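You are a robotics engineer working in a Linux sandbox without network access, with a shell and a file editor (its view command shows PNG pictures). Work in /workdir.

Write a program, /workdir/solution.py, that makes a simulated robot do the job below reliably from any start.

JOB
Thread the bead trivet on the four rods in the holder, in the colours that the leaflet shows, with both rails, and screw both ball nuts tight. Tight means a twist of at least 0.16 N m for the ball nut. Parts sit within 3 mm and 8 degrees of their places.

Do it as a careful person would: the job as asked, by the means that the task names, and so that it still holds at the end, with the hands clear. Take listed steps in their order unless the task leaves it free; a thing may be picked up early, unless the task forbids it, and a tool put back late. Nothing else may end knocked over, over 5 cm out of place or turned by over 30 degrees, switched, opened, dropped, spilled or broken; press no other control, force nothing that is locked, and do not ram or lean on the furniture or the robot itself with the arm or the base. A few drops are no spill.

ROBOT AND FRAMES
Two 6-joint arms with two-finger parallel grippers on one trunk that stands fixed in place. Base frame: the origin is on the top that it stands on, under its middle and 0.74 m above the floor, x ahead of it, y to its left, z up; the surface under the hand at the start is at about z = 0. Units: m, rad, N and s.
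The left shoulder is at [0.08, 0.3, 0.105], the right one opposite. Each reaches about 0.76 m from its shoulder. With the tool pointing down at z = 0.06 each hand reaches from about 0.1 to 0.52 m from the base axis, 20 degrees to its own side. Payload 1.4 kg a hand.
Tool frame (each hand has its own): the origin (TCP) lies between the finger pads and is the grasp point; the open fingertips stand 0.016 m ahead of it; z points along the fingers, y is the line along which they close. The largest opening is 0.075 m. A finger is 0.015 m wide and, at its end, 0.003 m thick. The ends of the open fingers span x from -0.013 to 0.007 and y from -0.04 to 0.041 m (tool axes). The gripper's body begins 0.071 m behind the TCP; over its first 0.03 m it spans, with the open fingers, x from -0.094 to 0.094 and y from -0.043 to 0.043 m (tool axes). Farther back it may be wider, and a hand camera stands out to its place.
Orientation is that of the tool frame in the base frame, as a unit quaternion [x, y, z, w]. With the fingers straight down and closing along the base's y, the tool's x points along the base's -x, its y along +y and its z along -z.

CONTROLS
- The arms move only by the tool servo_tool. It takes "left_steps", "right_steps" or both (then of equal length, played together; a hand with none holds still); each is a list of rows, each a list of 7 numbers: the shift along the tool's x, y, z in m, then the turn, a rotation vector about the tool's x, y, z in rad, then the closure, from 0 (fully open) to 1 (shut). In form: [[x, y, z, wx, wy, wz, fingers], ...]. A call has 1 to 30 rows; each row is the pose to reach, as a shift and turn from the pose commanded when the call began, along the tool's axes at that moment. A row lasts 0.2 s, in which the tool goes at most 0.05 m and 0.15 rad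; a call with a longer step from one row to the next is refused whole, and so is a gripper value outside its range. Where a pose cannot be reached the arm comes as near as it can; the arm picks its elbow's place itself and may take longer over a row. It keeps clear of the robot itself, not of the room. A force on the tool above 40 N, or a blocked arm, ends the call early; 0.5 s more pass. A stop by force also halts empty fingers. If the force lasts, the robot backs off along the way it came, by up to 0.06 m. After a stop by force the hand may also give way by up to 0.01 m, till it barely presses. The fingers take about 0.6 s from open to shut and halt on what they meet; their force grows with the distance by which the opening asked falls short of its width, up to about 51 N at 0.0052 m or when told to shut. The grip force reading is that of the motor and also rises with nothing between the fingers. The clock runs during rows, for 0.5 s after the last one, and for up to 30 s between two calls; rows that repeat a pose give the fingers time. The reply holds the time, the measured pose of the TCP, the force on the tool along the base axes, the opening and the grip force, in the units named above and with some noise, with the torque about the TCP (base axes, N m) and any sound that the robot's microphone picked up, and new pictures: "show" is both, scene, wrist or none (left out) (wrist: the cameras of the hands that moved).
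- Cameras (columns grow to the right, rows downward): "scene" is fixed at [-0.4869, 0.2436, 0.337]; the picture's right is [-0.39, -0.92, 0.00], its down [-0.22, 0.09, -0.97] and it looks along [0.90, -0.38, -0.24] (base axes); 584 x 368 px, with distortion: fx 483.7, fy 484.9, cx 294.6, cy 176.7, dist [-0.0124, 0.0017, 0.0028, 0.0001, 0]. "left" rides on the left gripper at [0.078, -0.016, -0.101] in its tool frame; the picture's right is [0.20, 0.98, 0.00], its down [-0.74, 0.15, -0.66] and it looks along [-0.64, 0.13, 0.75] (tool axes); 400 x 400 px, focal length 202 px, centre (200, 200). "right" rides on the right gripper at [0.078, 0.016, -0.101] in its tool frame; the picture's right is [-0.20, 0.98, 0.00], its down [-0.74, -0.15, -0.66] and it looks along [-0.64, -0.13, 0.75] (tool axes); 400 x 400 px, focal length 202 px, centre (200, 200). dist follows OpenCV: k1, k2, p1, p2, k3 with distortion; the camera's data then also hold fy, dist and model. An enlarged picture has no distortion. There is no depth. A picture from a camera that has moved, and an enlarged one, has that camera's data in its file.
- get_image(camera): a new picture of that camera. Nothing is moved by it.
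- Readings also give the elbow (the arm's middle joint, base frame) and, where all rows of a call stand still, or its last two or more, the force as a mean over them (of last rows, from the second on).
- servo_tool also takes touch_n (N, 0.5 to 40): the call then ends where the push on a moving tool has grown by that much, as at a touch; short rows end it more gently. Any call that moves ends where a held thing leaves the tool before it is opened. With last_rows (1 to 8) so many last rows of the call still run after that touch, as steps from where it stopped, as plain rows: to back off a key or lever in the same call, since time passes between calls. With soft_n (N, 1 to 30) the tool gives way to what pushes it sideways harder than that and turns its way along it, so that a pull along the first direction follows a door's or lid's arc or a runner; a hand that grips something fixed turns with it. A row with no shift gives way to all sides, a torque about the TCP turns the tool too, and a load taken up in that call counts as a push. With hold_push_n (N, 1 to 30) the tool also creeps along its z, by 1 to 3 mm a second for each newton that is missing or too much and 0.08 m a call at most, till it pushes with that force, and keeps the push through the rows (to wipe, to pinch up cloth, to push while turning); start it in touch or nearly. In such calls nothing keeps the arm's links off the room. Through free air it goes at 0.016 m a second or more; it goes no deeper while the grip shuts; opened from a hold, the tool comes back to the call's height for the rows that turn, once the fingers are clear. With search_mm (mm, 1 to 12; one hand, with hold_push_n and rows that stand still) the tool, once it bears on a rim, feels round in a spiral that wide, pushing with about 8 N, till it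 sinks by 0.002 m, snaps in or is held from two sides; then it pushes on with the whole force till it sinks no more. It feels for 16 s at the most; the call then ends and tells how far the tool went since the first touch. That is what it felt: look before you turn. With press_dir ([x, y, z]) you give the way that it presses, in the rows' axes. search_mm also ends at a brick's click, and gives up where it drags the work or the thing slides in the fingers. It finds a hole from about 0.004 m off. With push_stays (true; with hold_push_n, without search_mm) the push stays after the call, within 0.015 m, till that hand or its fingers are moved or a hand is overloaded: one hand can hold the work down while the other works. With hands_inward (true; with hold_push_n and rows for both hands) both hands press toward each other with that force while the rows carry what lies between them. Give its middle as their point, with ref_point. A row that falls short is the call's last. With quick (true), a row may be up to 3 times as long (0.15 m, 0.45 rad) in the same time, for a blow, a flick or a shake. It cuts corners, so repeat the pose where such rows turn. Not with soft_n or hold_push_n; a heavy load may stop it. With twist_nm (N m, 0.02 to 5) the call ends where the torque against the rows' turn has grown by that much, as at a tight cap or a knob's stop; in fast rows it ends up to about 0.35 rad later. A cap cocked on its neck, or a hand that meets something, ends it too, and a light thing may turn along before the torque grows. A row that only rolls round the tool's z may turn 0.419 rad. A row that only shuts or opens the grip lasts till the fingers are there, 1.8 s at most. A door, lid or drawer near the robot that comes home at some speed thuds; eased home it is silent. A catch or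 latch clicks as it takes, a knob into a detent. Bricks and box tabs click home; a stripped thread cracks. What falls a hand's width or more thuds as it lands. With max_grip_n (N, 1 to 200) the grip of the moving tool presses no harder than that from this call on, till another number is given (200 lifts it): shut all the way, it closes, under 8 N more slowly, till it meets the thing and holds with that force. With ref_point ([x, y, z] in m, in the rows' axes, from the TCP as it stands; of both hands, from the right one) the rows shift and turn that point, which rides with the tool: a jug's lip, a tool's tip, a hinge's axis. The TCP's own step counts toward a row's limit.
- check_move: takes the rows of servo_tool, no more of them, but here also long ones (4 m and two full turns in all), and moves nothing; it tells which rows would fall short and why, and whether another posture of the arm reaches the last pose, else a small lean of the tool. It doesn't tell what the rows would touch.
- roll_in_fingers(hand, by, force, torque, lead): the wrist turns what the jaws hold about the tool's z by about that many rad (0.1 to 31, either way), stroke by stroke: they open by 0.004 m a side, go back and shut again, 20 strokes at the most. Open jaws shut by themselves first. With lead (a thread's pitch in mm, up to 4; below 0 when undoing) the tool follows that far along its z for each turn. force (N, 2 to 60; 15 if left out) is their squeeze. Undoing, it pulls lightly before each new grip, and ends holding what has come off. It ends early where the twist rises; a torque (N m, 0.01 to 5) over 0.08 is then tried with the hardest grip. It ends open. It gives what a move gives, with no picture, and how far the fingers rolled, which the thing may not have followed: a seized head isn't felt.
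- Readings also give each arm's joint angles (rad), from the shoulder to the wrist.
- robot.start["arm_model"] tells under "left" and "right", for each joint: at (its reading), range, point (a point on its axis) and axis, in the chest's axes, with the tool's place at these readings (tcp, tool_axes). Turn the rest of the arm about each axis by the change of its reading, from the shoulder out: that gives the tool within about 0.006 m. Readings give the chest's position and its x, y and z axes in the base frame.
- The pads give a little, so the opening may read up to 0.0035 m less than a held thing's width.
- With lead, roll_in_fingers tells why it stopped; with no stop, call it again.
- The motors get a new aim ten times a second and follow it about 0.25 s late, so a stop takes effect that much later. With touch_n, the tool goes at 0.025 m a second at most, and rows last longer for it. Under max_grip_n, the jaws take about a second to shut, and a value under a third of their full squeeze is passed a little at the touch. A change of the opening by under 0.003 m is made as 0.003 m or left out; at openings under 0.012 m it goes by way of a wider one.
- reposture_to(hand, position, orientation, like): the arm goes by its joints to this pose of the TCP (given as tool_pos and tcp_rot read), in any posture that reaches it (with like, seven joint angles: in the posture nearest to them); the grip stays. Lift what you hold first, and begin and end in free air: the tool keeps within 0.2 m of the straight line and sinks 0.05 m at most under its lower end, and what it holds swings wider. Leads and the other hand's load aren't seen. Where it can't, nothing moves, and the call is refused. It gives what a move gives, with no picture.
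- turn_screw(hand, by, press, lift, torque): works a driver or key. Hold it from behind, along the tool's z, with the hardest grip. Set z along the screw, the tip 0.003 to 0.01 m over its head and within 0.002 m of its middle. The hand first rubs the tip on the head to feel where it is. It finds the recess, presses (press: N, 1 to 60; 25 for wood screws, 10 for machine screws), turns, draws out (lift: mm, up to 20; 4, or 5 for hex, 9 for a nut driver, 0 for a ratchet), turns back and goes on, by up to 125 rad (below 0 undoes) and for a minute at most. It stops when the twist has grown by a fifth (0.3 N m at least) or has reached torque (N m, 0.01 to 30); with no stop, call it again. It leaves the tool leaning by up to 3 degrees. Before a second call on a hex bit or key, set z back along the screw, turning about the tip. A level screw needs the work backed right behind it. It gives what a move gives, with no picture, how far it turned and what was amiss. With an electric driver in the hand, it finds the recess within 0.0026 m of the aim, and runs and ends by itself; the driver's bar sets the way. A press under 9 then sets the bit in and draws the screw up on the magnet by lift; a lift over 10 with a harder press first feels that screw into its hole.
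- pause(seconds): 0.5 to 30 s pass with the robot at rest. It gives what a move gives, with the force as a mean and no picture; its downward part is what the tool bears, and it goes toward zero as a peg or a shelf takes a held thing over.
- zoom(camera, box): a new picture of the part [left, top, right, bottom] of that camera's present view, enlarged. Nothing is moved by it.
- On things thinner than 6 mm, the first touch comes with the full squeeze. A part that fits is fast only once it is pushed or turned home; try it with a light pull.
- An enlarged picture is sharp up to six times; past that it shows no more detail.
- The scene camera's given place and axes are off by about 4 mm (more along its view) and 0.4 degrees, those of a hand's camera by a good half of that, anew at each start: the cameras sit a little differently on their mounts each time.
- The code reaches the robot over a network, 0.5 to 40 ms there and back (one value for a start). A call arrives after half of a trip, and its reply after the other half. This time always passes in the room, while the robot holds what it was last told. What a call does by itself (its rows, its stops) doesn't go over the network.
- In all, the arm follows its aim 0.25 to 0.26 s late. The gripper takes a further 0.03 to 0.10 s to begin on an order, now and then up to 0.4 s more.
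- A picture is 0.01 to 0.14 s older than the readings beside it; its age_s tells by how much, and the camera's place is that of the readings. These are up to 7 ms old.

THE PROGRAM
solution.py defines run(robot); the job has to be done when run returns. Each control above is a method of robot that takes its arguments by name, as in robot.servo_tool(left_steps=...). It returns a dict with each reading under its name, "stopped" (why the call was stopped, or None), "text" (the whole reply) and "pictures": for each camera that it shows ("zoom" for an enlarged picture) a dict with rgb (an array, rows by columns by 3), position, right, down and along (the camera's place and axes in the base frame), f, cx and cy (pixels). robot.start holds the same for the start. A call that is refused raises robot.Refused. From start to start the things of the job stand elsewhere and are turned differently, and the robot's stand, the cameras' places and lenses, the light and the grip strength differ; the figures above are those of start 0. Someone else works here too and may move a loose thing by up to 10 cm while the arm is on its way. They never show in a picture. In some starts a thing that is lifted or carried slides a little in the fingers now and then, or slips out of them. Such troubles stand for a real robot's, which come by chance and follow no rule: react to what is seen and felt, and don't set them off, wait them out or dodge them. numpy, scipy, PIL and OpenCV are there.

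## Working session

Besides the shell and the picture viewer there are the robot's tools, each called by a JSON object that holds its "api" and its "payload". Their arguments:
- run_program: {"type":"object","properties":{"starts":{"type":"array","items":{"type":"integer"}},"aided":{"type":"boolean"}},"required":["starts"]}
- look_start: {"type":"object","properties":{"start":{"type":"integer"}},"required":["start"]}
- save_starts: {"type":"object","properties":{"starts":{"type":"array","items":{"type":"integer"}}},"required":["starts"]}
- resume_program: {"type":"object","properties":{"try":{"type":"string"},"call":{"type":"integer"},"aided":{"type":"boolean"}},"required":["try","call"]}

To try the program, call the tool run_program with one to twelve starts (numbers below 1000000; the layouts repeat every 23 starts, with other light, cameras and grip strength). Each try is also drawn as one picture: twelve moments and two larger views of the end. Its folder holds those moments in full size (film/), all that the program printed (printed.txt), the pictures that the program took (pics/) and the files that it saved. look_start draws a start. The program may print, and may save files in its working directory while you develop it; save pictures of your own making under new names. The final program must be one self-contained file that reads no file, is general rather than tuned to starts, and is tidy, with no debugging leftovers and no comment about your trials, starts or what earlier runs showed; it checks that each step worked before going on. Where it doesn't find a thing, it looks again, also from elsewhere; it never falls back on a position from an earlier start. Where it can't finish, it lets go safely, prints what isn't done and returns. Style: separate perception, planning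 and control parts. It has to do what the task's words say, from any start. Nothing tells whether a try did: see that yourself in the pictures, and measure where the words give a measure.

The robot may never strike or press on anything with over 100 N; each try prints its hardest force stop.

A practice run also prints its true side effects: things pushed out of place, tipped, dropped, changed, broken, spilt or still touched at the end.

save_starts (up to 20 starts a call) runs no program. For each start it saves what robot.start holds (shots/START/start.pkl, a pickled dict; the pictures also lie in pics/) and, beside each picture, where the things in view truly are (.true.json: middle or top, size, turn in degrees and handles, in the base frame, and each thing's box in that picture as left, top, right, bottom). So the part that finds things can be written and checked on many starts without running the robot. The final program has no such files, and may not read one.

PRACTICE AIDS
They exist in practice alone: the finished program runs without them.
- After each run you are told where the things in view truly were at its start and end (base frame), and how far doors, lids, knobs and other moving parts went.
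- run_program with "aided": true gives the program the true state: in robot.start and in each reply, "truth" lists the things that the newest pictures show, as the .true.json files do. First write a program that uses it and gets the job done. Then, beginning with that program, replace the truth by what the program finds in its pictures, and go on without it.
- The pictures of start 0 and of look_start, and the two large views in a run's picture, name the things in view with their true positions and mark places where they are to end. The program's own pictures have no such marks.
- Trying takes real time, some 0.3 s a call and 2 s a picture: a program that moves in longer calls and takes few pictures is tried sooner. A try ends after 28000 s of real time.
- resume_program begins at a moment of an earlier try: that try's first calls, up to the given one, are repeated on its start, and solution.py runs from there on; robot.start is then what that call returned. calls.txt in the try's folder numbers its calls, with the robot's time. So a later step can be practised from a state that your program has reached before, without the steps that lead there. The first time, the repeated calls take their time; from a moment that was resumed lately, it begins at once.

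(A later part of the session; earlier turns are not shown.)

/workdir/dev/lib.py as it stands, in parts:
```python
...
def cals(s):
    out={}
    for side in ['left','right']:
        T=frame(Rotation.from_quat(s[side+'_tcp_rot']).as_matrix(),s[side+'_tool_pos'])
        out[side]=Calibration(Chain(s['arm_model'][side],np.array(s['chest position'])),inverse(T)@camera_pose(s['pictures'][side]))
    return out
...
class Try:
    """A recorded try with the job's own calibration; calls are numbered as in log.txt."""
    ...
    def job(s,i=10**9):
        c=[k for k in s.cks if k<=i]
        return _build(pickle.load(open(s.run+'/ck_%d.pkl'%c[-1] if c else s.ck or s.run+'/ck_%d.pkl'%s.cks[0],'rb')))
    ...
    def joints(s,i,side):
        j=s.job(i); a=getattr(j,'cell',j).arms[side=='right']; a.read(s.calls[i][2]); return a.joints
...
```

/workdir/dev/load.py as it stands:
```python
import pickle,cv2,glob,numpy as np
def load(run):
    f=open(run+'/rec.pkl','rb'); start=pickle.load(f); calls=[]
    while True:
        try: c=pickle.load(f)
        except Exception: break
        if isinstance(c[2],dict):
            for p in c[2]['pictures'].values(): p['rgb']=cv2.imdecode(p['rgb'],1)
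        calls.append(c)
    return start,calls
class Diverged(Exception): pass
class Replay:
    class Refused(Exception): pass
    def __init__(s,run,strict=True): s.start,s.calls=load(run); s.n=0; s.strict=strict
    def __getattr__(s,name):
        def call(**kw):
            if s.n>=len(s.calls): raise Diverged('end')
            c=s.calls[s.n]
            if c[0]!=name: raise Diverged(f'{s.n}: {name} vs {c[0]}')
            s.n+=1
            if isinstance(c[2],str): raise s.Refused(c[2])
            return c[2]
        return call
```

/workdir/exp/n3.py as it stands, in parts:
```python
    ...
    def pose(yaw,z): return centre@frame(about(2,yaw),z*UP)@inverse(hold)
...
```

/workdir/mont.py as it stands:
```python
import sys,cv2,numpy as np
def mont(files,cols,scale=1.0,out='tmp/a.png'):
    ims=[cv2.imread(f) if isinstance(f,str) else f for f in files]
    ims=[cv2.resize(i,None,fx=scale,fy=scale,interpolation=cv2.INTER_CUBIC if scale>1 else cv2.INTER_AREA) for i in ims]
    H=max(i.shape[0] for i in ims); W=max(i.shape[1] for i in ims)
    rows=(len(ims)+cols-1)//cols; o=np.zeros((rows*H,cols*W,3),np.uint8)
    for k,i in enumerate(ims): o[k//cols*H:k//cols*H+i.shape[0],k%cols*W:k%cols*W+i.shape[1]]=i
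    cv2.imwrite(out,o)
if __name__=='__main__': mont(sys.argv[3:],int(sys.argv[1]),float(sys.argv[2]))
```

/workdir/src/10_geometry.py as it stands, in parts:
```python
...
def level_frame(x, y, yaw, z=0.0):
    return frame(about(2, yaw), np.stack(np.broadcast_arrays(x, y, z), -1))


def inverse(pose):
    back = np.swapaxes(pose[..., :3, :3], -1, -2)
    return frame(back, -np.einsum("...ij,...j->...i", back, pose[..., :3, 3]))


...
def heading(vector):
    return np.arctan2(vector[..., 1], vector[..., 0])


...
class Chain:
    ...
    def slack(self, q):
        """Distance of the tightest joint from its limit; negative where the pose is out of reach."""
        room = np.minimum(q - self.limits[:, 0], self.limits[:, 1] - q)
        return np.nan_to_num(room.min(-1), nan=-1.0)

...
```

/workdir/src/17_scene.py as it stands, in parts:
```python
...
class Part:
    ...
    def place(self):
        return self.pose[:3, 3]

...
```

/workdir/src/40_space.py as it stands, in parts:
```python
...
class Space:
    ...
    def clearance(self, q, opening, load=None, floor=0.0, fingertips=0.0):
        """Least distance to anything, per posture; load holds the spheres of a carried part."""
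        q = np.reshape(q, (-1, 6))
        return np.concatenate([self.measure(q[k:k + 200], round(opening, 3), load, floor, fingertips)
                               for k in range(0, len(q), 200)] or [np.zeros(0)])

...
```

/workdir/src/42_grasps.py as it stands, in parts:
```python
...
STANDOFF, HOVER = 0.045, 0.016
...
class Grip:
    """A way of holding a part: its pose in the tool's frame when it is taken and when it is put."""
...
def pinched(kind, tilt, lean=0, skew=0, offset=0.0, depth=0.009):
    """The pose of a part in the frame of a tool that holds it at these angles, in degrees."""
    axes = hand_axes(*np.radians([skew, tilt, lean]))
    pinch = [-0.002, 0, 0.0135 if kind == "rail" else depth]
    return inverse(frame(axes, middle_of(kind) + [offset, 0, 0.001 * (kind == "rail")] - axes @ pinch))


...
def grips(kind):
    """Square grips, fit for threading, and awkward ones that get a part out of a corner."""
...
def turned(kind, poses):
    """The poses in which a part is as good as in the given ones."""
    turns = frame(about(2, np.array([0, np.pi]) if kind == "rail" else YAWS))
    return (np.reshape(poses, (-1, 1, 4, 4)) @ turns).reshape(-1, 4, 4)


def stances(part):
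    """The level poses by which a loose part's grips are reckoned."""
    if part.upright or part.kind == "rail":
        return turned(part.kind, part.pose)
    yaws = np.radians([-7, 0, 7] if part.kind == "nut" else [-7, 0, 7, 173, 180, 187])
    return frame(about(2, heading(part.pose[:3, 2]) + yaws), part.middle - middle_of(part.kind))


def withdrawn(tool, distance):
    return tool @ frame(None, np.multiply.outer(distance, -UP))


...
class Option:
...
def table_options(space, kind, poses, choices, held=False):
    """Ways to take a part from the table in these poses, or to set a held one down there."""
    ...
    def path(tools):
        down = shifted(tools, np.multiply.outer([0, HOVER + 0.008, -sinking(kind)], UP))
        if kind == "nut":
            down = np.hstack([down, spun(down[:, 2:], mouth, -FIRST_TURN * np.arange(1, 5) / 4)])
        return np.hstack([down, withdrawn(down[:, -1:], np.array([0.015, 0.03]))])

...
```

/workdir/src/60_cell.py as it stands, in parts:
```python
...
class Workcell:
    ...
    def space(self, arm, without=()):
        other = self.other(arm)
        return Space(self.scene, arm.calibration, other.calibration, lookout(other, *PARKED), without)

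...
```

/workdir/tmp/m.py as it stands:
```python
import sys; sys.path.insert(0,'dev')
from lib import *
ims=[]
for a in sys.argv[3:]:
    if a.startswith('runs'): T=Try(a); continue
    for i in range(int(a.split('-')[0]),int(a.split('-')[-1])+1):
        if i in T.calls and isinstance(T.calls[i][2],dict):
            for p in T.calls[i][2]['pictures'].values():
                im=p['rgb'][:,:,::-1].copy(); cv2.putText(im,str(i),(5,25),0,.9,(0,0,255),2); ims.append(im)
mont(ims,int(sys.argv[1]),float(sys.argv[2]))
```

```bash
cd /workdir && python3 tmp/m.py 4 1 runs/024_start1 865 866 868 878 883 884 964 965 967 968 970 980 988 989 1010 1011;  awk '$1>=965' runs/024_start1/log.txt | cut -c1-170; python3 - <<'E'
import sys; sys.path.insert(0,'dev')
from lib import *
T=Try('runs/024_start1')
for i in range(874,885):
    n,kw,r=T.calls[i]; print(i,n,len(kw.get('right_steps',[])),r.get('t'),r.get('right_tool_pos'),r.get('right_width'),r.get('right_grip_force'),r.get('stopped'))
E
```

```text
stopped in row 15 (righ
965   part sup 0.75 n 72 moved [-2.3 -2.1  2.4  0.   0.   0. ]
965   stands 176
965 !! the nut part lies another way up
965 == nut [3] right [332.  20.  25.] False 4.8
968   part sup 0.65 n 72 moved [-7.9 -4.2  3.1  0.   0.   0. ]
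968   stands 5
970   part sup 0.67 n 72 moved [-0.6  0.4  0.3  0.   0.   0. ]
973   at [-0.4 -0.4 -0.  -1.8  0.2 -1.6]
975   down [ 0.4 -0.8 -0.4 -2.2 -0.2 -4.6] [ 0.3 -0.9 -0.1]
979   part sup 0.67 n 39 moved [-0.1 -0.2 -0.7  0.   0.   0. ]
979   held [ 0.9 -0.1  0.6] 0.0245
979 == put by right [ 390. -450.    0.] 1.8
981   part sup 0.69 n 39 moved [ 0. -0. -0.  0.  0.  0.]
984   set [  1.7  -0.7  -0.3 -10.1 -22.3  -2.9] [-1.7  0.7  3.9]
986 == nut [3] right [ 390. -450.    0.] False 1.9
989   part sup 0.85 n 72 moved [-1.1  0.7  0.3  0.   0.   0. ]
989   stands 176
989 !! the nut part lies another way up
989 == nut [3] right [ 384. -449.   23.] False 2.3
992   part sup 0.68 n 72 moved [-1.1  0.8  0.3  0.   0.   0. ]
992   stands 1
994   part sup 0.65 n 72 moved [ 0.2 -0.  -0.6  0.   0.   0. ]
997   at [ 0.8 -0.5 -0.  -1.1  2.5 -1.6]
998   down [ 1.1 -0.5  0.5 -2.9  2.3 -1.4] [-3.1  1.5  3.2]
1002   part sup 0.67 n 39 moved [ 0.  -0.1 -0.3  0.   0.   0. ]
1002   held [-1.1 -0.1  0.7] 0.0248
1002 == put by right [ 300. -600.    0.] 1.8
1004   part sup 0.67 n 39 moved [ 0.3 -0.5 -0.4  0.   0.   0. ]
1006   set [  1.2  -2.6  -1.5 -13.8 -13.4  -4.7] [-1.5  1.5  3.6]
1008 == nut [3] right [ 300. -600.    0.] False 1.9
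1011   part sup 0.85 n 72 moved [-1.   1.8  0.9  0.   0.   0. ]
1011   stands 176
1011 !! the nut part lies another way up
1011 == nut [3] right [ 295. -595.   23.] False 2.4
1014   part sup 0.67 n 72 moved [-3.3  5.1  1.9  0.   0.   0. ]
1014   stands 4
1016   part sup 0.68 n 72 moved [ 0.7  0.  -0.6  0.   0.   0. ]
1022   at [ 0.7  0.  -0.   1.8 -3.4  0.4]
1023   down [ 0.7 -0.2 -0.   3.6 -3.7  0.1] [-0.3  0.9  0.7]
1027   part sup 0.69 n 39 moved [ 0.  -0.1 -0.3  0.   0.   0. ]
1027   held [-0.3 -0.1  0.7] 0.0248
1027 == put by right [ 270. -570.    0.] 1.8
1029   part sup 0.69 n 39 moved [-0. -0.  0.  0.  0.  0.]
1031   set [  0.7  -2.2  -2.5 -13.4  -7.2   2.7] [-0.9  1.6  3.7]
1033 == nut [3] right [ 270. -570.    0.] False 1.9
1036   part sup 0.92 n 72 moved [-1.7  2.6  2.   0.   0.   0. ]
1036   stands 176
1036 !! the nut part lies another way up
1036 == nut [3] right [ 265. -567.   24.] False 2.3
1039   part sup 0.62 n 72 moved [-3.1  5.4  2.1  0.   0.   0. ]
1039   stands 4
1041   part sup 0.68 n 72 moved [ 0.5 -0.4  0.2  0.   0.   0. ]
1044   at [-0.3  0.5 -0.  -0.6 -0.4  0.1]
1045   down [-0.1  0.5  0.7 -0.8 -1.5  0.1] [-0.3  0.4  0.9]
1049   part sup 0.67 n 39 moved [ 0.2 -0.4 -1.   0.   0.   0. ]
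1049   held [ 0.2 -0.1  0.3] 0.0248
1049 == put by right [ 360. -540.    0.] 1.8
1051   part sup 0.69 n 39 moved [-0.2  0.2  0.2  0.   0.   0. ]
1054   set [  1.9  -0.9  -0.  -13.3 -16.1   0.3] [-2.8  1.8  5. ]
874 servo_tool 5 950.1 [0.383, 0.0052, 0.0251] 0.0475 0.1 None
875 servo_tool 4 951.4 [0.3829, 0.0055, 0.0256] 0.0248 7.3 None
876 servo_tool 4 952.7 [0.3826, 0.0058, 0.0256] 0.0245 20.9 None
877 servo_tool 6 954.4 [0.3754, 0.0103, 0.0612] 0.0245 21.6 None
878 zoom 0 None None None None None
879 servo_tool 25 958.5 [0.363, 0.0111, 0.2667] 0.0 41.3 stopped in row 15 (right hand): the held thing left the tool; the commanded pose is now the measured one
880 reposture_to 0 959.3 [0.3632, 0.0109, 0.2662] 0.0 42.0 None
881 servo_tool 4 960.6 [0.3634, 0.0108, 0.2662] 0.0 41.7 None
882 servo_tool 2 961.7 [0.3634, 0.0107, 0.2661] 0.0331 0.0 None
883 servo_tool 5 963.2 [0.3511, 0.0012, 0.2904] 0.0331 0.0 None
884 zoom 0 None None None None None
```

View /workdir/tmp/a.png

```text
The path /workdir/tmp/a.png does not exist. Please provide a valid path.
```

```bash
cd /workdir && python3 tmp/m.py 4 0.9 runs/024_start1 865 866 868 878 964 965 967 968 970 979 988 989
```

```text
(no output)
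```

View /workdir/tmp/a.png

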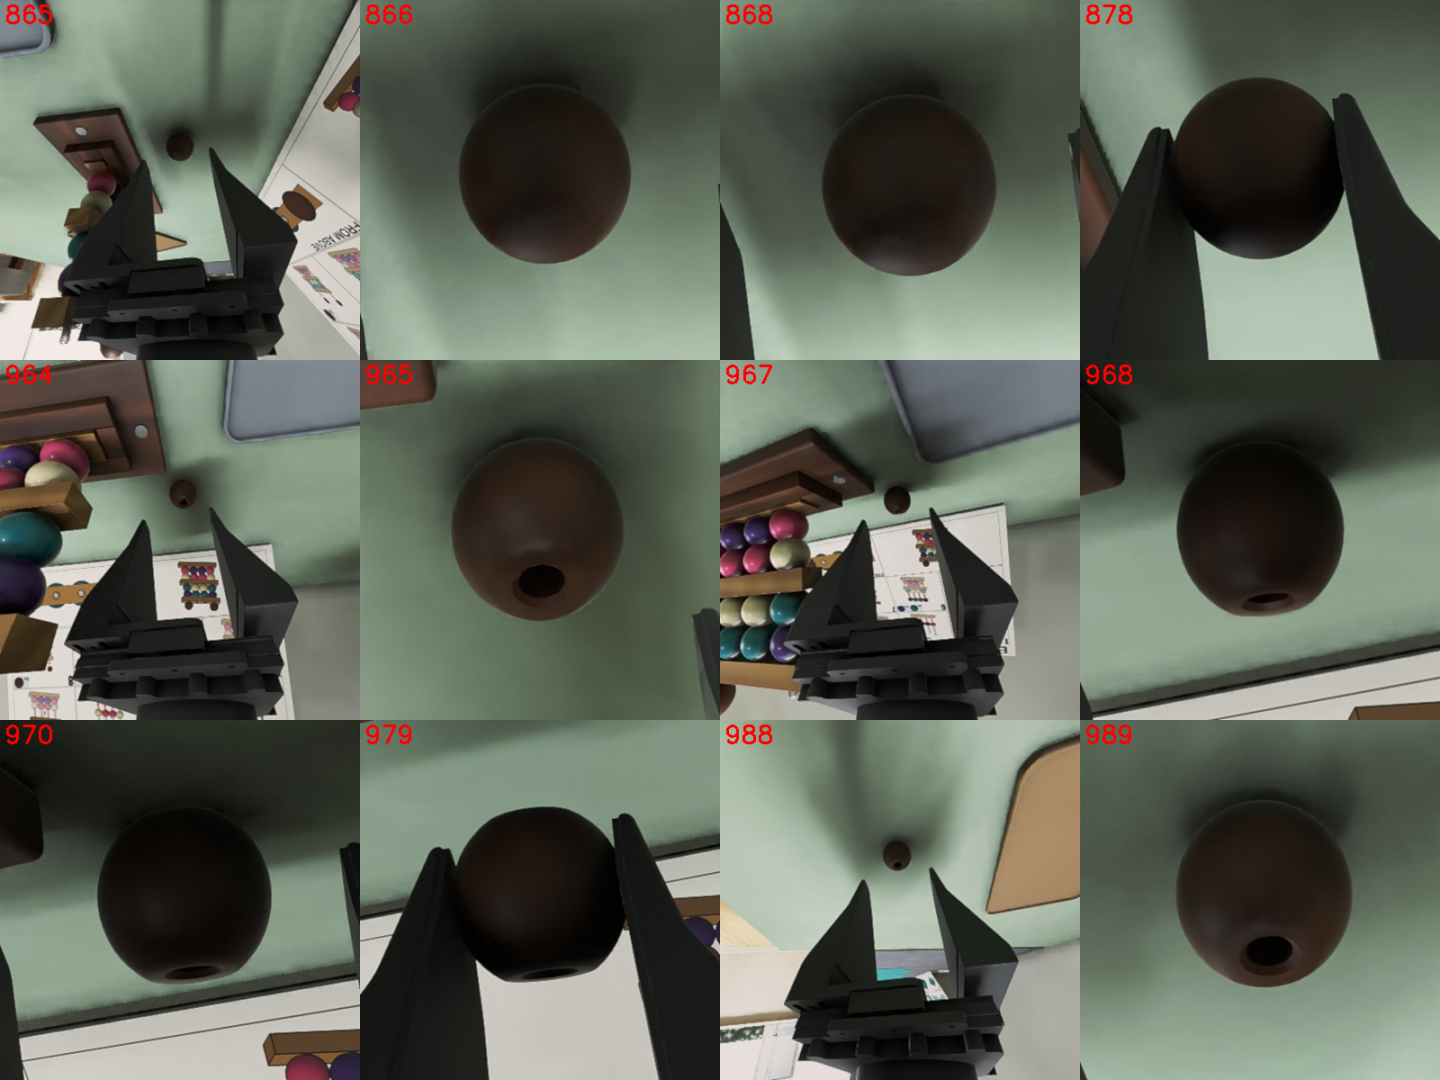

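```bash
cd /workdir && grep -c thud runs/02[0-4]*/log.txt; awk '$1>=685 && $1<=770' runs/024_start10/log.txt | cut -c1-250; grep stock runs/024_start10/log.txt | head -1; grep -E "== rail|== put" runs/024_start10/log.txt
```

```text
runs/020_start11/log.txt:0
runs/021_start11/log.txt:0
runs/022_start11/log.txt:0
runs/023_start15/log.txt:3
runs/023_start16/log.txt:3
runs/023_start19/log.txt:3
runs/023_start4/log.txt:5
runs/024_start1/log.txt:5
runs/024_start10/log.txt:2
runs/024_start13/log.txt:3
runs/024_start16/log.txt:3
runs/024_start3/log.txt:4
runs/024_start4/log.txt:4
runs/024_start5/log.txt:2
runs/024_start6/log.txt:3
687   aimed [-0.3  0.5  0.   0.4 -1.9  0.7]
688   part sup 0.97 n 38 moved [-0. -0. -0.  0.  0.  0.]
688   axis 1.1 [ 1.1  0.  57.3]
689   holder sup 0.88 n 265 doubt 0.21 moved [ 0.1  0.5 -0.1  0.4 -0.6  2.3]
689   miss [-0.2  1.   0.   0.8 -2.6  3. ]
691   part sup 0.87 n 38 moved [-0.1  0.   0.1  0.   0.   0. ]
692   holder sup 0.84 n 227 doubt 0.26 moved [-0.3  0.3 -0.3 -3.1  1.8 -0.4]
692   sunk [ -1.2  -0.3 -15. ] [-0.5 -1.  -0.5]
695   holder sup 0.88 n 237 doubt 0.27 moved [-0.7  0.4 -0.1  1.3 -1.1  1.6]
695   share 0.9871794871794872
695 checkpoint
695 == purple [3] right [ 523. -391.    4.] True 0.6
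698   part sup 0.86 n 72 moved [ 0.1  0.2 -1.2  0.   0.   0. ]
698   stands 1
700   part sup 0.88 n 72 moved [0.5 1.  0.3 0.  0.  0. ]
703   at [-1.   0.1  0.   3.2 -1.8  4. ]
706   down [-0.8 -0.7  0.8  3.6 -3.6  3.4] [-2.5  0.1  1. ]
710   part sup 1.00 n 38 moved [ 0.2 -0.2  0.2  0.   0.   0. ]
710   axis 2.6 [ 1.3  2.2 57.2]
710   held [ 0.1 -0.1 -1.1] 0.0237
715   part sup 0.87 n 38 moved [-0.3 -0.   0.3  0.   0.   0. ]
715   axis 4.5 [ 2.   4.  57.1]
716   holder sup 0.79 n 354 doubt 0.19 moved [ 0.1 -0.5 -1.7 -1.2 -9.5 -3.2]
719   aimed [-0.1  0.4 -0.   0.5 -1.1  0.4]
720   part sup 0.95 n 38 moved [-0.  0.  0.  0.  0.  0.]
720   axis 4.6 [ 2.6  3.8 57.1]
721   holder sup 0.82 n 330 doubt 0.20 moved [ 0.3 -0.2  0.3  1.   3.4 -0.2]
721   miss [ 0.3  0.3 -0.   0.6  3.3  0.1]
723   part sup 0.92 n 38 moved [ 0.3 -0.  -0.2  0.   0.   0. ]
724   holder sup 0.78 n 279 doubt 0.26 moved [ 0.9  0.3  1.2 -4.   8.8  0.6]
724   sunk [ -0.7  -0.4 -17.5] [-0.8 -1.8  0.1]
727   holder sup 0.79 n 279 doubt 0.27 moved [-0.7 -0.3  0.6  4.8 -1.3  1.9]
727   share 0.9887640449438202
727 checkpoint
727 !! no way was found to take a rail part
765 stock [('rail', 706, -288), ('nut', 167, -154), ('nut', 464, -74)]
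765 !! no way was found to take a rail part
42 stock [('rail', 209, 209), ('rail', 689, -640), ('nut', 167, -154), ('nut', 464, -75), ('pink', 211, -27), ('pink', 397, -276), ('pink', 99, 92), ('pink', 494, -321), ('purple', 251, 11), ('purple', 213, 50), ('purple', 136, 52), ('purple', 522, -391), ('teal', 374, -326), ('teal', 445, -299), ('teal', 472, -369), ('teal', 543, -342), ('cream', 176, 90), ('cream', 138, 130), ('cream', 423, -347), ('cream', 174, 13)]
366 == rail [0, 1, 2, 3] left [209. 209.   0.] False 3.4
383 == put by left [300.  90.   0.] 1.7
389 == rail [0, 1, 2, 3] left [300.  90.   0.] True 1.6
```

View /workdir/runs/024_start10/film.png

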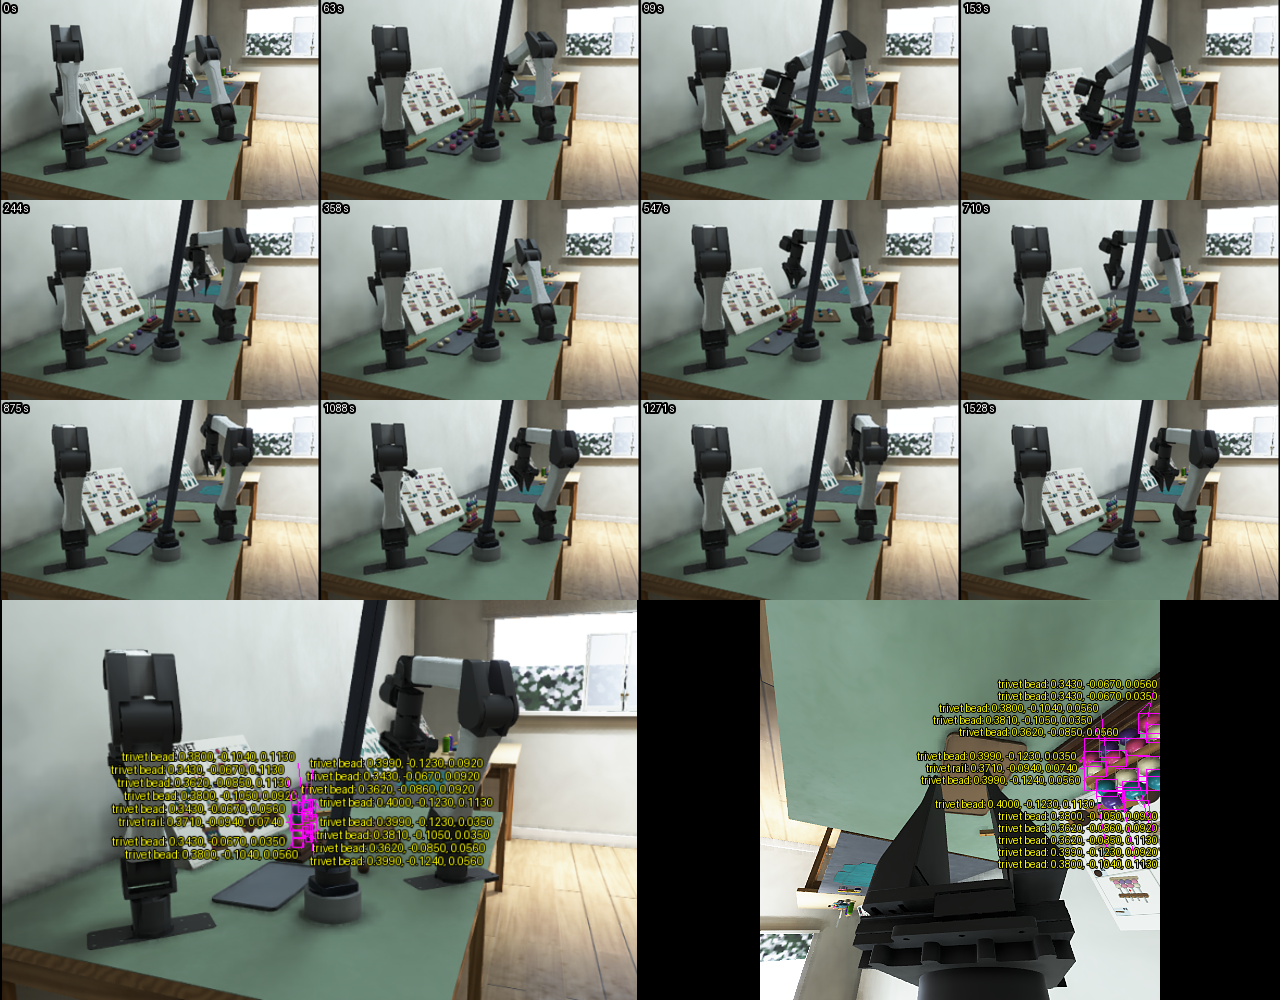

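```bash
cd /workdir && ls shots; cat > tmp/d3.py <<'E'
import sys; sys.path.insert(0,'/workdir/dev')
from lib import *
for s in sorted(int(os.path.basename(p)) for p in glob.glob('shots/*')):
    names={}
    for f in glob.glob(f'/workdir/shots/{s}/pics/*.true.json'):
        for t in json.load(open(f))['things']:
            if 'bead' not in t['name']: names.setdefault(t['name'],set()).add(tuple(np.round(t['centre'][:2],3).tolist())+(t['yaw'],))
    print(s,{k:v for k,v in names.items()})
E
python3 tmp/d3.py; grep -h stock runs/02[34]*/log.txt | grep pink | cut -c1-100
```

```text
0
1
10
11
12
13
14
15
16
17
18
19
2
3
4
5
6
7
8
9
0 {'trivet rail': {(0.317, 0.261, 167.0)}}
1 {'trivet rail': {(0.281, 0.137, 13.0)}}
2 {'trivet rail': {(0.492, 0.228, -84.0)}}
3 {'trivet rail': {(0.286, 0.197, 24.0)}}
4 {'trivet rail': {(0.367, 0.007, -49.0)}}
5 {'trivet rail': {(0.274, 0.175, -127.0)}}
6 {'trivet rail': {(0.491, -0.397, 52.0), (0.458, -0.07, 131.0)}}
7 {'trivet rail': {(0.28, 0.138, -10.0), (0.601, -0.278, 21.0)}, 'ball nut': {(0.258, -0.121, -28.0)}}
8 {'trivet rail': {(0.253, 0.176, 115.0)}}
9 {'trivet rail': {(0.265, 0.264, 65.0)}}
10 {'trivet rail': {(0.21, 0.208, -46.0)}}
11 {'trivet rail': {(0.652, 0.259, -114.0)}}
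12 {'trivet rail': {(0.332, 0.134, -37.0)}}
13 {'trivet rail': {(0.611, 0.207, -51.0)}}
14 {'trivet rail': {(0.434, 0.255, -77.0)}}
15 {'trivet rail': {(0.64, 0.252, 122.0)}}
16 {'trivet rail': {(0.258, 0.141, 81.0)}}
17 {'trivet rail': {(0.371, 0.105, 130.0)}}
18 {'trivet rail': {(0.565, 0.228, -121.0)}}
19 {'trivet rail': {(0.154, -0.041, 105.0)}}
42 stock [('rail', 629, 265), ('rail', 255, -145), ('nut', 424, -51), ('nut', 473, 85), ('pink', 256
42 stock [('rail', 270, 148), ('rail', 670, -263), ('nut', 387, -192), ('nut', 555, -145), ('pink', 
42 stock [('rail', 473, -375), ('rail', 153, -43), ('nut', 222, -52), ('nut', 453, 84), ('pink', 297
42 stock [('rail', 368, 8), ('rail', 655, -148), ('nut', 293, -165), ('nut', 236, 134), ('pink', 198
42 stock [('rail', 283, 142), ('rail', 284, -209), ('nut', 386, -7), ('nut', 428, -51), ('pink', 186
42 stock [('rail', 209, 209), ('rail', 689, -640), ('nut', 167, -154), ('nut', 464, -75), ('pink', 2
221 stock [('rail', 209, 209), ('rail', 702, -288), ('nut', 167, -154), ('nut', 464, -76), ('pink', 
42 stock [('rail', 345, -215), ('rail', 601, 210), ('nut', 323, 180), ('nut', 549, 132), ('pink', 22
42 stock [('rail', 267, 149), ('rail', 667, -258), ('nut', 384, -191), ('nut', 552, -142), ('pink', 
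152 stock [('rail', 267, 149), ('rail', 664, -255), ('nut', 384, -191), ('nut', 552, -142), ('pink',
192 stock [('rail', 667, -251), ('rail', 265, 147), ('nut', 384, -191), ('nut', 553, -142), ('pink',
42 stock [('rail', 295, 194), ('rail', 646, -212), ('nut', 188, -128), ('nut', 495, -132), ('pink', 
42 stock [('rail', 369, 9), ('rail', 655, -147), ('nut', 294, -165), ('nut', 237, 135), ('pink', 199
42 stock [('rail', 264, 179), ('rail', 636, -206), ('nut', 307, 73), ('nut', 371, -6), ('pink', 210,
289 stock [('rail', 264, 178), ('rail', 634, -218), ('nut', 308, 75), ('nut', 372, -8), ('pink', 616
42 stock [('rail', 473, -392), ('rail', 443, -63), ('nut', 466, 177), ('nut', 432, 38), ('pink', 311
```

```bash
cd /workdir && cat > tmp/d4.py <<'E'
import sys; sys.path.insert(0,'/workdir/dev')
from lib import *
np.set_printoptions(precision=3,suppress=True)
T=Try('runs/024_start10'); job=T.job(727); cell=job.cell; sc=cell.scene
rail=[p for p in sc.loose if p.kind=='rail'][0]; print(rail.place, np.degrees(heading(rail.pose[:3,0])), sc.leaflet[:3,3], np.degrees(heading(sc.leaflet[:3,0])))
arm=cell.arms[1]; print(arm.chain.foot, arm.chain.links, arm.chain.tool, arm.chain.limits); sp=cell.space(arm,[rail]); print(sp.wall, sp.back, rail.place@sp.back)
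for tilt in (20,30,35,40,45,50):
  for lean in (-35,-28,-21,-14,0,14,21,28,35):
    for skew in (-22,0,22):
      for off in (-.045,0,.045):
        tools=stances(rail)@inverse(pinched('rail',tilt,lean,skew,off))
        q=arm.calibration.joints(withdrawn(tools[:,None],np.array([0,.5,1])*STANDOFF)); sl=arm.chain.slack(q).min(1)
        for k in np.nonzero(sl>0.05)[0]: print(tilt,lean,skew,off,k,round(sl[k],2),sp.clearance(q[k],.04,fingertips=.02))
ims=[]
for i in range(727,766):
    if isinstance(T.calls[i][2],dict):
        for p in T.calls[i][2]['pictures'].values():
            if T.calls[i][1]['camera']=='right':
                im=p['rgb'][:,:,::-1].copy(); cv2.putText(im,str(i),(5,25),0,.9,(0,0,255),2); ims.append(im)
mont(ims,4,.9)
E
python3 tmp/d4.py
```

```text
[ 0.702 -0.288  0.   ] 88.47579926283623 [0.469 0.023 0.   ] -50.23771324327908
[ 0.06 -0.3   0.  ] [array([0.02 , 0.   , 0.105]), array([-0.   ,  0.   ,  0.264]), array([0.245, 0.   , 0.06 ]), array([ 0.   , -0.   , -0.074])] [[-1.     0.     0.    -0.044]
 [ 0.     1.     0.    -0.   ]
 [ 0.     0.    -1.    -0.166]
 [ 0.     0.     0.     1.   ]] [[-2.583  3.019]
 [-1.536  2.059]
 [ 0.035  3.054]
 [-1.536  1.536]
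 [ 0.035  3.107]
 [-2.059  2.059]]
0.5657427901126755 [ 0.706  0.708 -0.004] 0.29133373882422103
20 -35 -22 -0.045 0 0.91 [0.011 0.028 0.04 ]
20 -35 -22 0 0 0.87 [0.011 0.028 0.04 ]
20 -35 -22 0.045 0 0.78 [0.011 0.021 0.022]
20 -35 0 -0.045 0 0.62 [0.011 0.028 0.04 ]
20 -35 0 0 0 0.7 [0.011 0.028 0.04 ]
20 -35 0 0.045 0 0.77 [0.011 0.028 0.04 ]
20 -35 22 -0.045 0 0.17 [0.011 0.028 0.04 ]
20 -35 22 0 0 0.26 [0.011 0.028 0.04 ]
20 -35 22 0.045 0 0.35 [0.011 0.028 0.04 ]
20 -28 -22 -0.045 0 0.5 [0.013 0.031 0.04 ]
20 -28 -22 0 0 0.44 [0.013 0.031 0.04 ]
20 -28 0 0 0 0.35 [0.013 0.031 0.04 ]
20 28 22 0 1 0.39 [0.013 0.031 0.04 ]
20 28 22 0.045 1 0.39 [0.013 0.031 0.04 ]
20 35 -22 0.045 1 0.25 [0.011 0.028 0.032]
20 35 0 -0.045 1 0.54 [-0.009 -0.009  0.001]
20 35 0 0 1 0.61 [0.011 0.028 0.027]
20 35 0 0.045 1 0.69 [0.011 0.028 0.04 ]
20 35 22 -0.045 1 0.85 [0.01  0.023 0.039]
20 35 22 0 1 0.88 [0.011 0.028 0.04 ]
20 35 22 0.045 1 0.86 [0.011 0.028 0.04 ]
30 -35 -22 -0.045 0 1.07 [0.01  0.026 0.04 ]
30 -35 -22 0 0 1.06 [0.01  0.026 0.04 ]
30 -35 -22 0.045 0 1.02 [0.01  0.026 0.04 ]
30 -35 0 -0.045 0 0.68 [0.01  0.026 0.04 ]
30 -35 0 0 0 0.76 [0.01  0.026 0.04 ]
30 -35 0 0.045 0 0.83 [0.01  0.026 0.04 ]
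30 -35 22 0.045 0 0.29 [0.01  0.026 0.04 ]
30 -28 -22 -0.045 0 0.8 [0.012 0.029 0.04 ]
30 -28 -22 0 0 0.81 [0.012 0.029 0.04 ]
30 -28 -22 0.045 0 0.77 [0.012 0.029 0.04 ]
30 -28 0 0 0 0.47 [0.012 0.029 0.04 ]
30 -28 0 0.045 0 0.51 [0.012 0.029 0.04 ]
30 28 22 -0.045 1 0.62 [-0.005  0.009  0.022]
30 28 22 0 1 0.73 [0.012 0.026 0.04 ]
30 28 22 0.045 1 0.77 [0.012 0.029 0.04 ]
30 35 0 -0.045 1 0.58 [-0.018 -0.017 -0.019]
30 35 0 0 1 0.67 [0.01  0.008 0.007]
30 35 0 0.045 1 0.75 [0.01  0.026 0.04 ]
30 35 22 -0.045 1 0.98 [0.003 0.017 0.033]
30 35 22 0 1 1.04 [0.01  0.026 0.04 ]
30 35 22 0.045 1 1.05 [0.01  0.026 0.04 ]
35 -35 -22 -0.045 0 1.11 [0.006 0.021 0.036]
35 -35 -22 0 0 1.14 [0.006 0.021 0.036]
35 -35 -22 0.045 0 1.11 [0.006 0.021 0.036]
35 -35 0 -0.045 0 0.71 [0.006 0.021 0.036]
35 -35 0 0 0 0.79 [0.006 0.021 0.036]
35 -35 0 0.045 0 0.87 [0.006 0.021 0.036]
35 -28 -22 -0.045 0 0.9 [0.012 0.028 0.04 ]
35 -28 -22 0 0 0.92 [0.012 0.028 0.04 ]
35 -28 -22 0.045 0 0.9 [0.012 0.028 0.04 ]
35 -28 0 0 0 0.51 [0.012 0.028 0.04 ]
35 -28 0 0.045 0 0.58 [0.012 0.028 0.04 ]
35 -21 -22 -0.045 0 0.42 [0.014 0.031 0.04 ]
35 -21 -22 0 0 0.53 [0.014 0.031 0.04 ]
35 -21 -22 0.045 0 0.53 [0.014 0.031 0.04 ]
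35 21 22 0.045 1 0.41 [0.014 0.031 0.04 ]
35 28 22 -0.045 1 0.73 [-0.006  0.     0.014]
35 28 22 0 1 0.84 [0.012 0.02  0.02 ]
35 28 22 0.045 1 0.89 [0.012 0.028 0.04 ]
35 35 0 -0.045 1 0.61 [-0.02  -0.028 -0.024]
35 35 0 0 1 0.7 [ 0.005  0.    -0.003]
35 35 0 0.045 1 0.78 [0.006 0.021 0.032]
35 35 22 -0.045 1 1.04 [-0.003  0.012  0.027]
35 35 22 0 1 1.1 [0.006 0.021 0.036]
35 35 22 0.045 1 1.12 [0.006 0.021 0.036]
40 -35 -22 -0.045 0 1.15 [-0.005  0.009  0.023]
40 -35 -22 0 0 1.18 [-0.005  0.009  0.023]
40 -35 -22 0.045 0 1.17 [-0.005  0.009  0.023]
40 -35 0 -0.045 0 0.75 [-0.005  0.009  0.023]
40 -35 0 0 0 0.83 [-0.005  0.009  0.023]
40 -35 0 0.045 0 0.91 [-0.005  0.009  0.023]
40 -28 -22 -0.045 0 0.98 [0.003 0.018 0.033]
40 -28 -22 0 0 1.02 [0.003 0.018 0.033]
40 -28 -22 0.045 0 1.01 [0.003 0.018 0.033]
40 -28 0 0 0 0.55 [0.003 0.018 0.033]
40 -28 0 0.045 0 0.64 [0.003 0.018 0.033]
40 -21 -22 -0.045 0 0.63 [0.01  0.026 0.04 ]
40 -21 -22 0 0 0.72 [0.01  0.026 0.04 ]
40 -21 -22 0.045 0 0.73 [0.01  0.026 0.04 ]
40 21 22 0 1 0.47 [0.009 0.007 0.007]
40 21 22 0.045 1 0.64 [0.01  0.026 0.04 ]
40 28 0 0.045 1 0.29 [0.003 0.018 0.018]
40 28 22 -0.045 1 0.81 [-0.012 -0.008  0.005]
40 28 22 0 1 0.92 [0.003 0.015 0.016]
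40 28 22 0.045 1 0.98 [0.003 0.018 0.033]
40 35 0 -0.045 1 0.6 [-0.015 -0.033 -0.03 ]
40 35 0 0 1 0.73 [-0.005 -0.005 -0.012]
40 35 0 0.045 1 0.82 [-0.005  0.009  0.018]
40 35 22 -0.045 1 1.08 [-0.009  0.004  0.018]
40 35 22 0 1 1.15 [-0.005  0.009  0.023]
40 35 22 0.045 1 1.18 [-0.005  0.009  0.023]
45 -35 -22 -0.045 0 1.07 [-0.016 -0.003  0.01 ]
45 -35 -22 0 0 1.15 [-0.016 -0.003  0.01 ]
45 -35 -22 0.045 0 1.19 [-0.016 -0.003  0.01 ]
45 -35 0 -0.045 0 0.73 [-0.016 -0.003  0.01 ]
45 -35 0 0 0 0.78 [-0.016 -0.003  0.01 ]
45 -35 0 0.045 0 0.84 [-0.016 -0.003  0.01 ]
45 -28 -22 -0.045 0 0.97 [-0.008  0.006  0.02 ]
45 -28 -22 0 0 1.03 [-0.008  0.006  0.02 ]
45 -28 -22 0.045 0 1.1 [-0.008  0.006  0.02 ]
45 -28 0 0 0 0.59 [-0.008  0.006  0.02 ]
45 -28 0 0.045 0 0.7 [-0.008  0.006  0.02 ]
45 -21 -22 -0.045 0 0.76 [-0.002  0.013  0.028]
45 -21 -22 0 0 0.85 [-0.002  0.013  0.028]
45 -21 -22 0.045 0 0.87 [-0.002  0.013  0.028]
45 -14 -22 0.045 0 0.38 [0.003 0.019 0.034]
45 21 22 0 1 0.64 [-0.002  0.002  0.002]
45 21 22 0.045 1 0.78 [-0.002  0.013  0.028]
45 28 0 0.045 1 0.36 [-0.008  0.006  0.01 ]
45 28 22 -0.045 1 0.89 [-0.015 -0.016 -0.004]
45 28 22 0 1 1.0 [-0.008  0.006  0.012]
45 28 22 0.045 1 1.07 [-0.008  0.006  0.02 ]
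45 35 0 -0.045 1 0.57 [-0.017 -0.036 -0.041]
45 35 0 0 1 0.76 [-0.016 -0.01  -0.016]
45 35 0 0.045 1 0.85 [-0.016 -0.003  0.01 ]
45 35 22 -0.045 1 1.06 [-0.016 -0.003  0.01 ]
45 35 22 0 1 1.13 [-0.016 -0.003  0.01 ]
45 35 22 0.045 1 1.19 [-0.016 -0.003  0.01 ]
50 -35 -22 -0.045 0 1.0 [-0.026 -0.014 -0.003]
50 -35 -22 0 0 1.08 [-0.026 -0.014 -0.003]
50 -35 -22 0.045 0 1.15 [-0.026 -0.014 -0.003]
50 -35 0 -0.045 0 0.65 [-0.026 -0.014 -0.003]
50 -35 0 0 0 0.7 [-0.026 -0.014 -0.003]
50 -35 0 0.045 0 0.76 [-0.026 -0.014 -0.003]
50 -28 -22 -0.045 0 0.89 [-0.02  -0.007  0.006]
50 -28 -22 0 0 0.96 [-0.02  -0.007  0.006]
50 -28 -22 0.045 0 1.03 [-0.02  -0.007  0.006]
50 -28 0 0 0 0.62 [-0.02  -0.007  0.006]
50 -28 0 0.045 0 0.69 [-0.02  -0.007  0.006]
50 -21 -22 -0.045 0 0.8 [-0.014 -0.     0.013]
50 -21 -22 0 0 0.85 [-0.014 -0.     0.013]
50 -21 -22 0.045 0 0.91 [-0.014 -0.     0.013]
50 -14 -22 0 0 0.54 [-0.009  0.005  0.019]
50 -14 -22 0.045 0 0.66 [-0.009  0.005  0.019]
50 21 22 -0.045 1 0.5 [-0.019 -0.024 -0.027]
50 21 22 0 1 0.76 [-0.014 -0.004 -0.002]
50 21 22 0.045 1 0.89 [-0.014 -0.     0.013]
50 28 0 0.045 1 0.41 [-0.02  -0.007  0.005]
50 28 22 -0.045 1 0.89 [-0.02  -0.012 -0.012]
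50 28 22 0 1 0.95 [-0.02  -0.007  0.006]
50 28 22 0.045 1 1.01 [-0.02  -0.007  0.006]
50 35 0 -0.045 1 0.54 [-0.026 -0.025 -0.037]
50 35 0 0 1 0.72 [-0.026 -0.014 -0.022]
50 35 0 0.045 1 0.77 [-0.026 -0.014 -0.003]
50 35 22 -0.045 1 0.98 [-0.026 -0.014 -0.003]
50 35 22 0 1 1.05 [-0.026 -0.014 -0.003]
50 35 22 0.045 1 1.13 [-0.026 -0.014 -0.003]
```

```bash
cd /workdir && cat > tmp/d5.py <<'E'
import sys; sys.path.insert(0,'/workdir/dev')
from lib import *
np.set_printoptions(precision=3,suppress=True)
T=Try('runs/024_start10'); job=T.job(727); cell=job.cell; sc=cell.scene
rail=[p for p in sc.loose if p.kind=='rail'][0]
arm=cell.arms[1]; sp=cell.space(arm,[rail])
def reach(G,kind='rail',yaws=range(0,180,15)):
    out=[]
    for yaw in yaws:
        best=0
        for x in np.arange(.62,.85,.005):
            if table_options(sp,kind,turned(kind,level_frame(x,-.3,np.radians(yaw))),G): best=x
            elif best: break
        out.append(int(best*1000))
    return out
G=grips('rail'); print(len(G),reach([g for g in G if g.direct])); print(reach(G))
def mk(ways,room): return [Grip(pinched('rail',*w),pinched('rail',w[0],offset=w[3]),0,room=room) for w in ways]
print('45',reach(G+mk(itertools.product((20,35),(-14,0,14),(-45,45),(-.03,0,.03)),.045)))
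print('40',reach(G+mk(itertools.product((38,),(-14,0,14),(-45,-22,0,22,45),(-.04,0,.04)),.045)))
print('55',reach(G+mk(itertools.product((38,),(-14,0,14),(-55,55),(-.03,0,.03)),.055)))
print(reach(grips('pink'),'pink',[0]),reach([g for g in grips('pink') if g.direct],'pink',[0]))
E
python3 tmp/d5.py; grep -h -A12 -E "== rail.*False" runs/02[34]*/log.txt | grep -E "==|held|part sup|!!" | cut -c1-120
```

```text
88 [710, 705, 690, 670, 640, 0, 0, 0, 640, 665, 690, 705]
[740, 740, 735, 730, 720, 700, 675, 695, 715, 725, 735, 735]
45 [740, 740, 735, 730, 720, 710, 700, 705, 715, 725, 735, 735]
40 [750, 750, 745, 740, 730, 720, 710, 720, 730, 740, 745, 750]
55 [740, 740, 735, 730, 720, 720, 710, 720, 720, 725, 740, 740]
[705] [705]
296 == rail [0, 1, 2, 3] right [ 255. -145.    0.] False 2.5
299 !! the rail part has moved
299 == rail [0, 1, 2, 3] right [ 281. -136.   -5.] True 3.5
302   part sup 0.97 n 135 moved [ 0.3  0.1 -0.3 21.7  4.3  1.4]
304   part sup 0.96 n 135 moved [ 0.6 -2.  -0.1 -0.3  1.7 -3.3]
313   part sup 0.95 n 79 moved [-0.5 -0.2  0.5 -2.2  3.3  4.5]
313   held [ 0.1 -0.  -0.7] 0.0176
314 !! the right arm cannot reach that pose
317 !! the right arm cannot reach that pose
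716 == rail [0, 1, 2, 3] left [631. 265.   0.] False 7.1
719   part sup 0.99 n 135 moved [-0.3  0.4  0.1 -6.2 12.3  3.7]
721   part sup 0.93 n 135 moved [-0.6 -3.5  0.3 -0.3  3.2 -3.6]
731   part sup 0.93 n 87 moved [-0.1  0.2 -2.3 -3.7  7.   1.2]
731   held [1.5 0.  1.7] 0.0172
731 == put by left [270. -90.   0.] 5.9
733   part sup 0.95 n 87 moved [-0.  -0.   0.   0.  -1.1 -0.6]
738 == rail [0, 1, 2, 3] right [270. -90.   0.] True 5.6
656 == rail [0, 1, 2, 3] right [ 284. -209.    0.] False 5.6
659   part sup 0.96 n 135 moved [-0.6  0.3  0.9 20.   6.5 -1.4]
661   part sup 1.00 n 135 moved [-0.2  0.1 -0.6  0.1  2.5  1.2]
669   part sup 0.98 n 87 moved [  1.    0.1   0.8   0.7 -10.1   7.4]
669   held [-1.1  0.  -0.5] 0.0176
669 == put by right [ 150. -150.    0.] 5.4
671   part sup 1.00 n 88 moved [ 0.  -0.3 -1.2 -7.7 -1.6  0.6]
675 == rail [0, 1, 2, 3] left [ 150. -150.    0.] True 5.1
366 == rail [0, 1, 2, 3] left [209. 209.   0.] False 3.4
370   part sup 0.95 n 135 moved [  0.2   0.1  -0.2  11.  -10.1   0.4]
372   part sup 0.91 n 135 moved [  0.1  -0.4  -0.3 -14.5   8.1   1.7]
383   part sup 0.88 n 90 moved [  1.3  -1.5   0.1 -14.6  -2.5  -2.9]
383   held [-1.9 -0.1 -0.1] 0.0174
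383 == put by left [300.  90.   0.] 1.7
385   part sup 0.88 n 90 moved [-0.   0.   0.1  1.6  0.   0. ]
389 == rail [0, 1, 2, 3] left [300.  90.   0.] True 1.6
768 == rail [0, 1, 2, 3] left [601. 210.   0.] False 6.0
771   part sup 0.97 n 135 moved [ -0.2  -0.2  -0.1 -12.6  16.2   0.4]
773   part sup 0.89 n 135 moved [-0.2 -3.3  0.2  6.5 -4.7 -5.4]
788   part sup 0.97 n 87 moved [ 1.  -1.3  0.7 -6.4  0.5 -1.8]
788   held [-1.7 -0.  -0. ] 0.0175
788 == put by left [210. 150.   0.] 5.6
790   part sup 0.92 n 87 moved [ 0.  -0.1 -0.1 -0.7  0.3 -0.5]
794 == rail [0, 1, 2, 3] right [210. 150.   0.] True 5.4
784 == rail [0, 1, 2, 3] right [ 667. -251.    0.] False 6.3
787   part sup 1.00 n 135 moved [ 0.3 -0.2 -0.7  9.7  2.8 -2. ]
789   part sup 0.00 n 129 moved [ 0.1 -0.  -0.8 -0.5 -1.1 -0.5]
789 !! the rail part does not show where it should be
790 == rail [0, 1, 2, 3] right [ 682. -252.   -5.] False 7.0
792 !! the rail part is not where it was
830 == rail [0, 1, 2, 3] right [ 664. -256.    0.] False 8.4
833   part sup 0.99 n 135 moved [ 0.8  0.5 -0.6 23.3  6.4  1.5]
835   part sup 0.07 n 135 moved [  2.   -4.5   0.6   0.1 -13.8  16. ]
835 !! the rail part does not show where it should be
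836 == rail [0, 1, 2, 3] right [ 681. -249.   -5.] False 10.8
839   part sup 0.96 n 135 moved [-0.7 -0.3 -0.9  1.3  2.8 -2.7]
841   part sup 0.94 n 135 moved [ 0.3  3.6 -0.1 -0.3  2.3  6.5]
853   part sup 0.89 n 79 moved [  3.5   1.8  -1.9   2.9 -15.8   3. ]
853   held [-1.9 -0.   3.9] 0.0175
853 == put by right [210.  90.   0.] 5.7
855   part sup 0.96 n 79 moved [  0.1  -0.5  -1.2 -36.1  -7.3  -0.7]
861 == rail [0, 1, 2, 3] left [210.  90.   0.] True 5.7
314 == rail [0, 1, 2, 3] left [295. 194.   0.] False 2.6
318   part sup 0.99 n 135 moved [  0.3   0.3  -0.5 -14.5 -10.6  -0.6]
320   part sup 0.99 n 135 moved [ 0.4  1.2 -0.1 -2.9 -1.5  4.3]
334   part sup 0.98 n 88 moved [-0.1 -0.1 -0.1  2.3 -5.4 -0.4]
334   held [ 0.2 -0.   0. ] 0.0174
334 == put by left [390.  30.   0.] 2.2
336   part sup 0.94 n 88 moved [ 0.  -0.  -0.  -0.1 -0.2 -0.2]
341 == rail [0, 1, 2, 3] left [390.  30.   0.] True 2.1
714 == rail [0, 1, 2, 3] right [ 645. -213.    0.] False 6.7
718   part sup 1.00 n 116 moved [-0.5  0.2  0.4  2.2  1.2 -0.8]
720   part sup 0.96 n 135 moved [-0.2  0.4  0.2  6.2 -2.9  1.5]
733   part sup 0.94 n 84 moved [ 1.4 -0.3  0.7  4.7 -8.9 -1.7]
733   held [-1.6  0.1  0.1] 0.0174
733 == put by right [420.  30.   0.] 5.8
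735   part sup 0.95 n 84 moved [ 0.1  0.   0.   2.  -1.4  0.6]
741 == rail [0, 1, 2, 3] left [420.  30.   0.] True 5.4
671 == rail [0, 1, 2, 3] right [ 655. -147.    0.] False 8.5
674   part sup 0.98 n 135 moved [-0.3  0.2  0.1  5.  -2.4  1.6]
676   part sup 0.93 n 135 moved [-0.8  1.3 -0.3 -3.6  3.4  1.3]
691   part sup 0.97 n 80 moved [ 0.2  0.   0.6 -1.8 -2.1  7.6]
691   held [-0.5  0.  -0.4] 0.0176
691 == put by right [ 180. -150.    0.] 5.9
693   part sup 0.93 n 84 moved [  0.1  -0.3  -2.4 -29.8  -5.4  -7. ]
697 == rail [0, 1, 2, 3] left [ 180. -150.    0.] True 5.2
404 == rail [0, 1, 2, 3] left [264. 180.   0.] False 4.0
408   part sup 0.99 n 135 moved [-0.1  0.2  0.   9.5  9.3 -0.8]
410   part sup 0.92 n 135 moved [  0.6   1.   -0.3 -12.4 -19.6   5.1]
421   part sup 1.00 n 90 moved [-0.3 -0.5  1.3 -0.2 -7.1 -8. ]
421   held [ 0.3 -0.  -1.5] 0.0174
421 == put by left [360. 270.   0.] 3.1
423   part sup 1.00 n 89 moved [-0.1  0.   0.1  2.   1.4  0.6]
427 == rail [0, 1, 2, 3] left [360. 270.   0.] True 3.0
792 == rail [0, 1, 2, 3] right [ 639. -211.    0.] False 9.4
795   part sup 0.99 n 120 moved [-0.3  0.7  0.3  3.7 -4.1  0.8]
797   part sup 0.20 n 135 moved [-0.5  0.3 -0.5 -3.4 -7.1  2.3]
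797 !! the rail part does not show where it should be
797 == rail [0, 1, 2, 3] right [ 646. -200.    5.] False 13.2
799 !! the rail part is not where it was
837 == rail [0, 1, 2, 3] right [ 636. -208.    0.] False 13.8
840   part sup 0.99 n 135 moved [-0.3  0.7  0.5  4.4 -3.8  1.4]
842   part sup 0.99 n 135 moved [ 4.8 -0.5  3.9  1.7 -8.1 -3.6]
842 !! the right arm cannot reach that pose
842 == rail [0, 1, 2, 3] right [ 649. -197.    8.] False 13.2
845   part sup 1.00 n 114 moved [-0.9 -1.2  0.8 -8.1  9.3 -5.3]
847   part sup 1.00 n 105 moved [-0.4  2.8 -0.2 -1.4  2.4  3.2]
862   part sup 0.94 n 81 moved [  0.3   1.6  -1.9 -15.2  31.9 -10.7]
862   held [-0.4  0.1  2.5] 0.0174
862 == put by right [ 240. -150.    0.] 5.9
864   part sup 0.95 n 80 moved [ 0.1  0.   0.   0.1 -4.1 -0.9]
868 == rail [0, 1, 2, 3] left [ 240. -150.    0.] True 5.4
```

```bash
cd /workdir && python3 tmp/m.py 5 0.8 runs/024_start16 786-792 832-841 runs/024_start5 794-799 839-842
```

```text
(no output)
```

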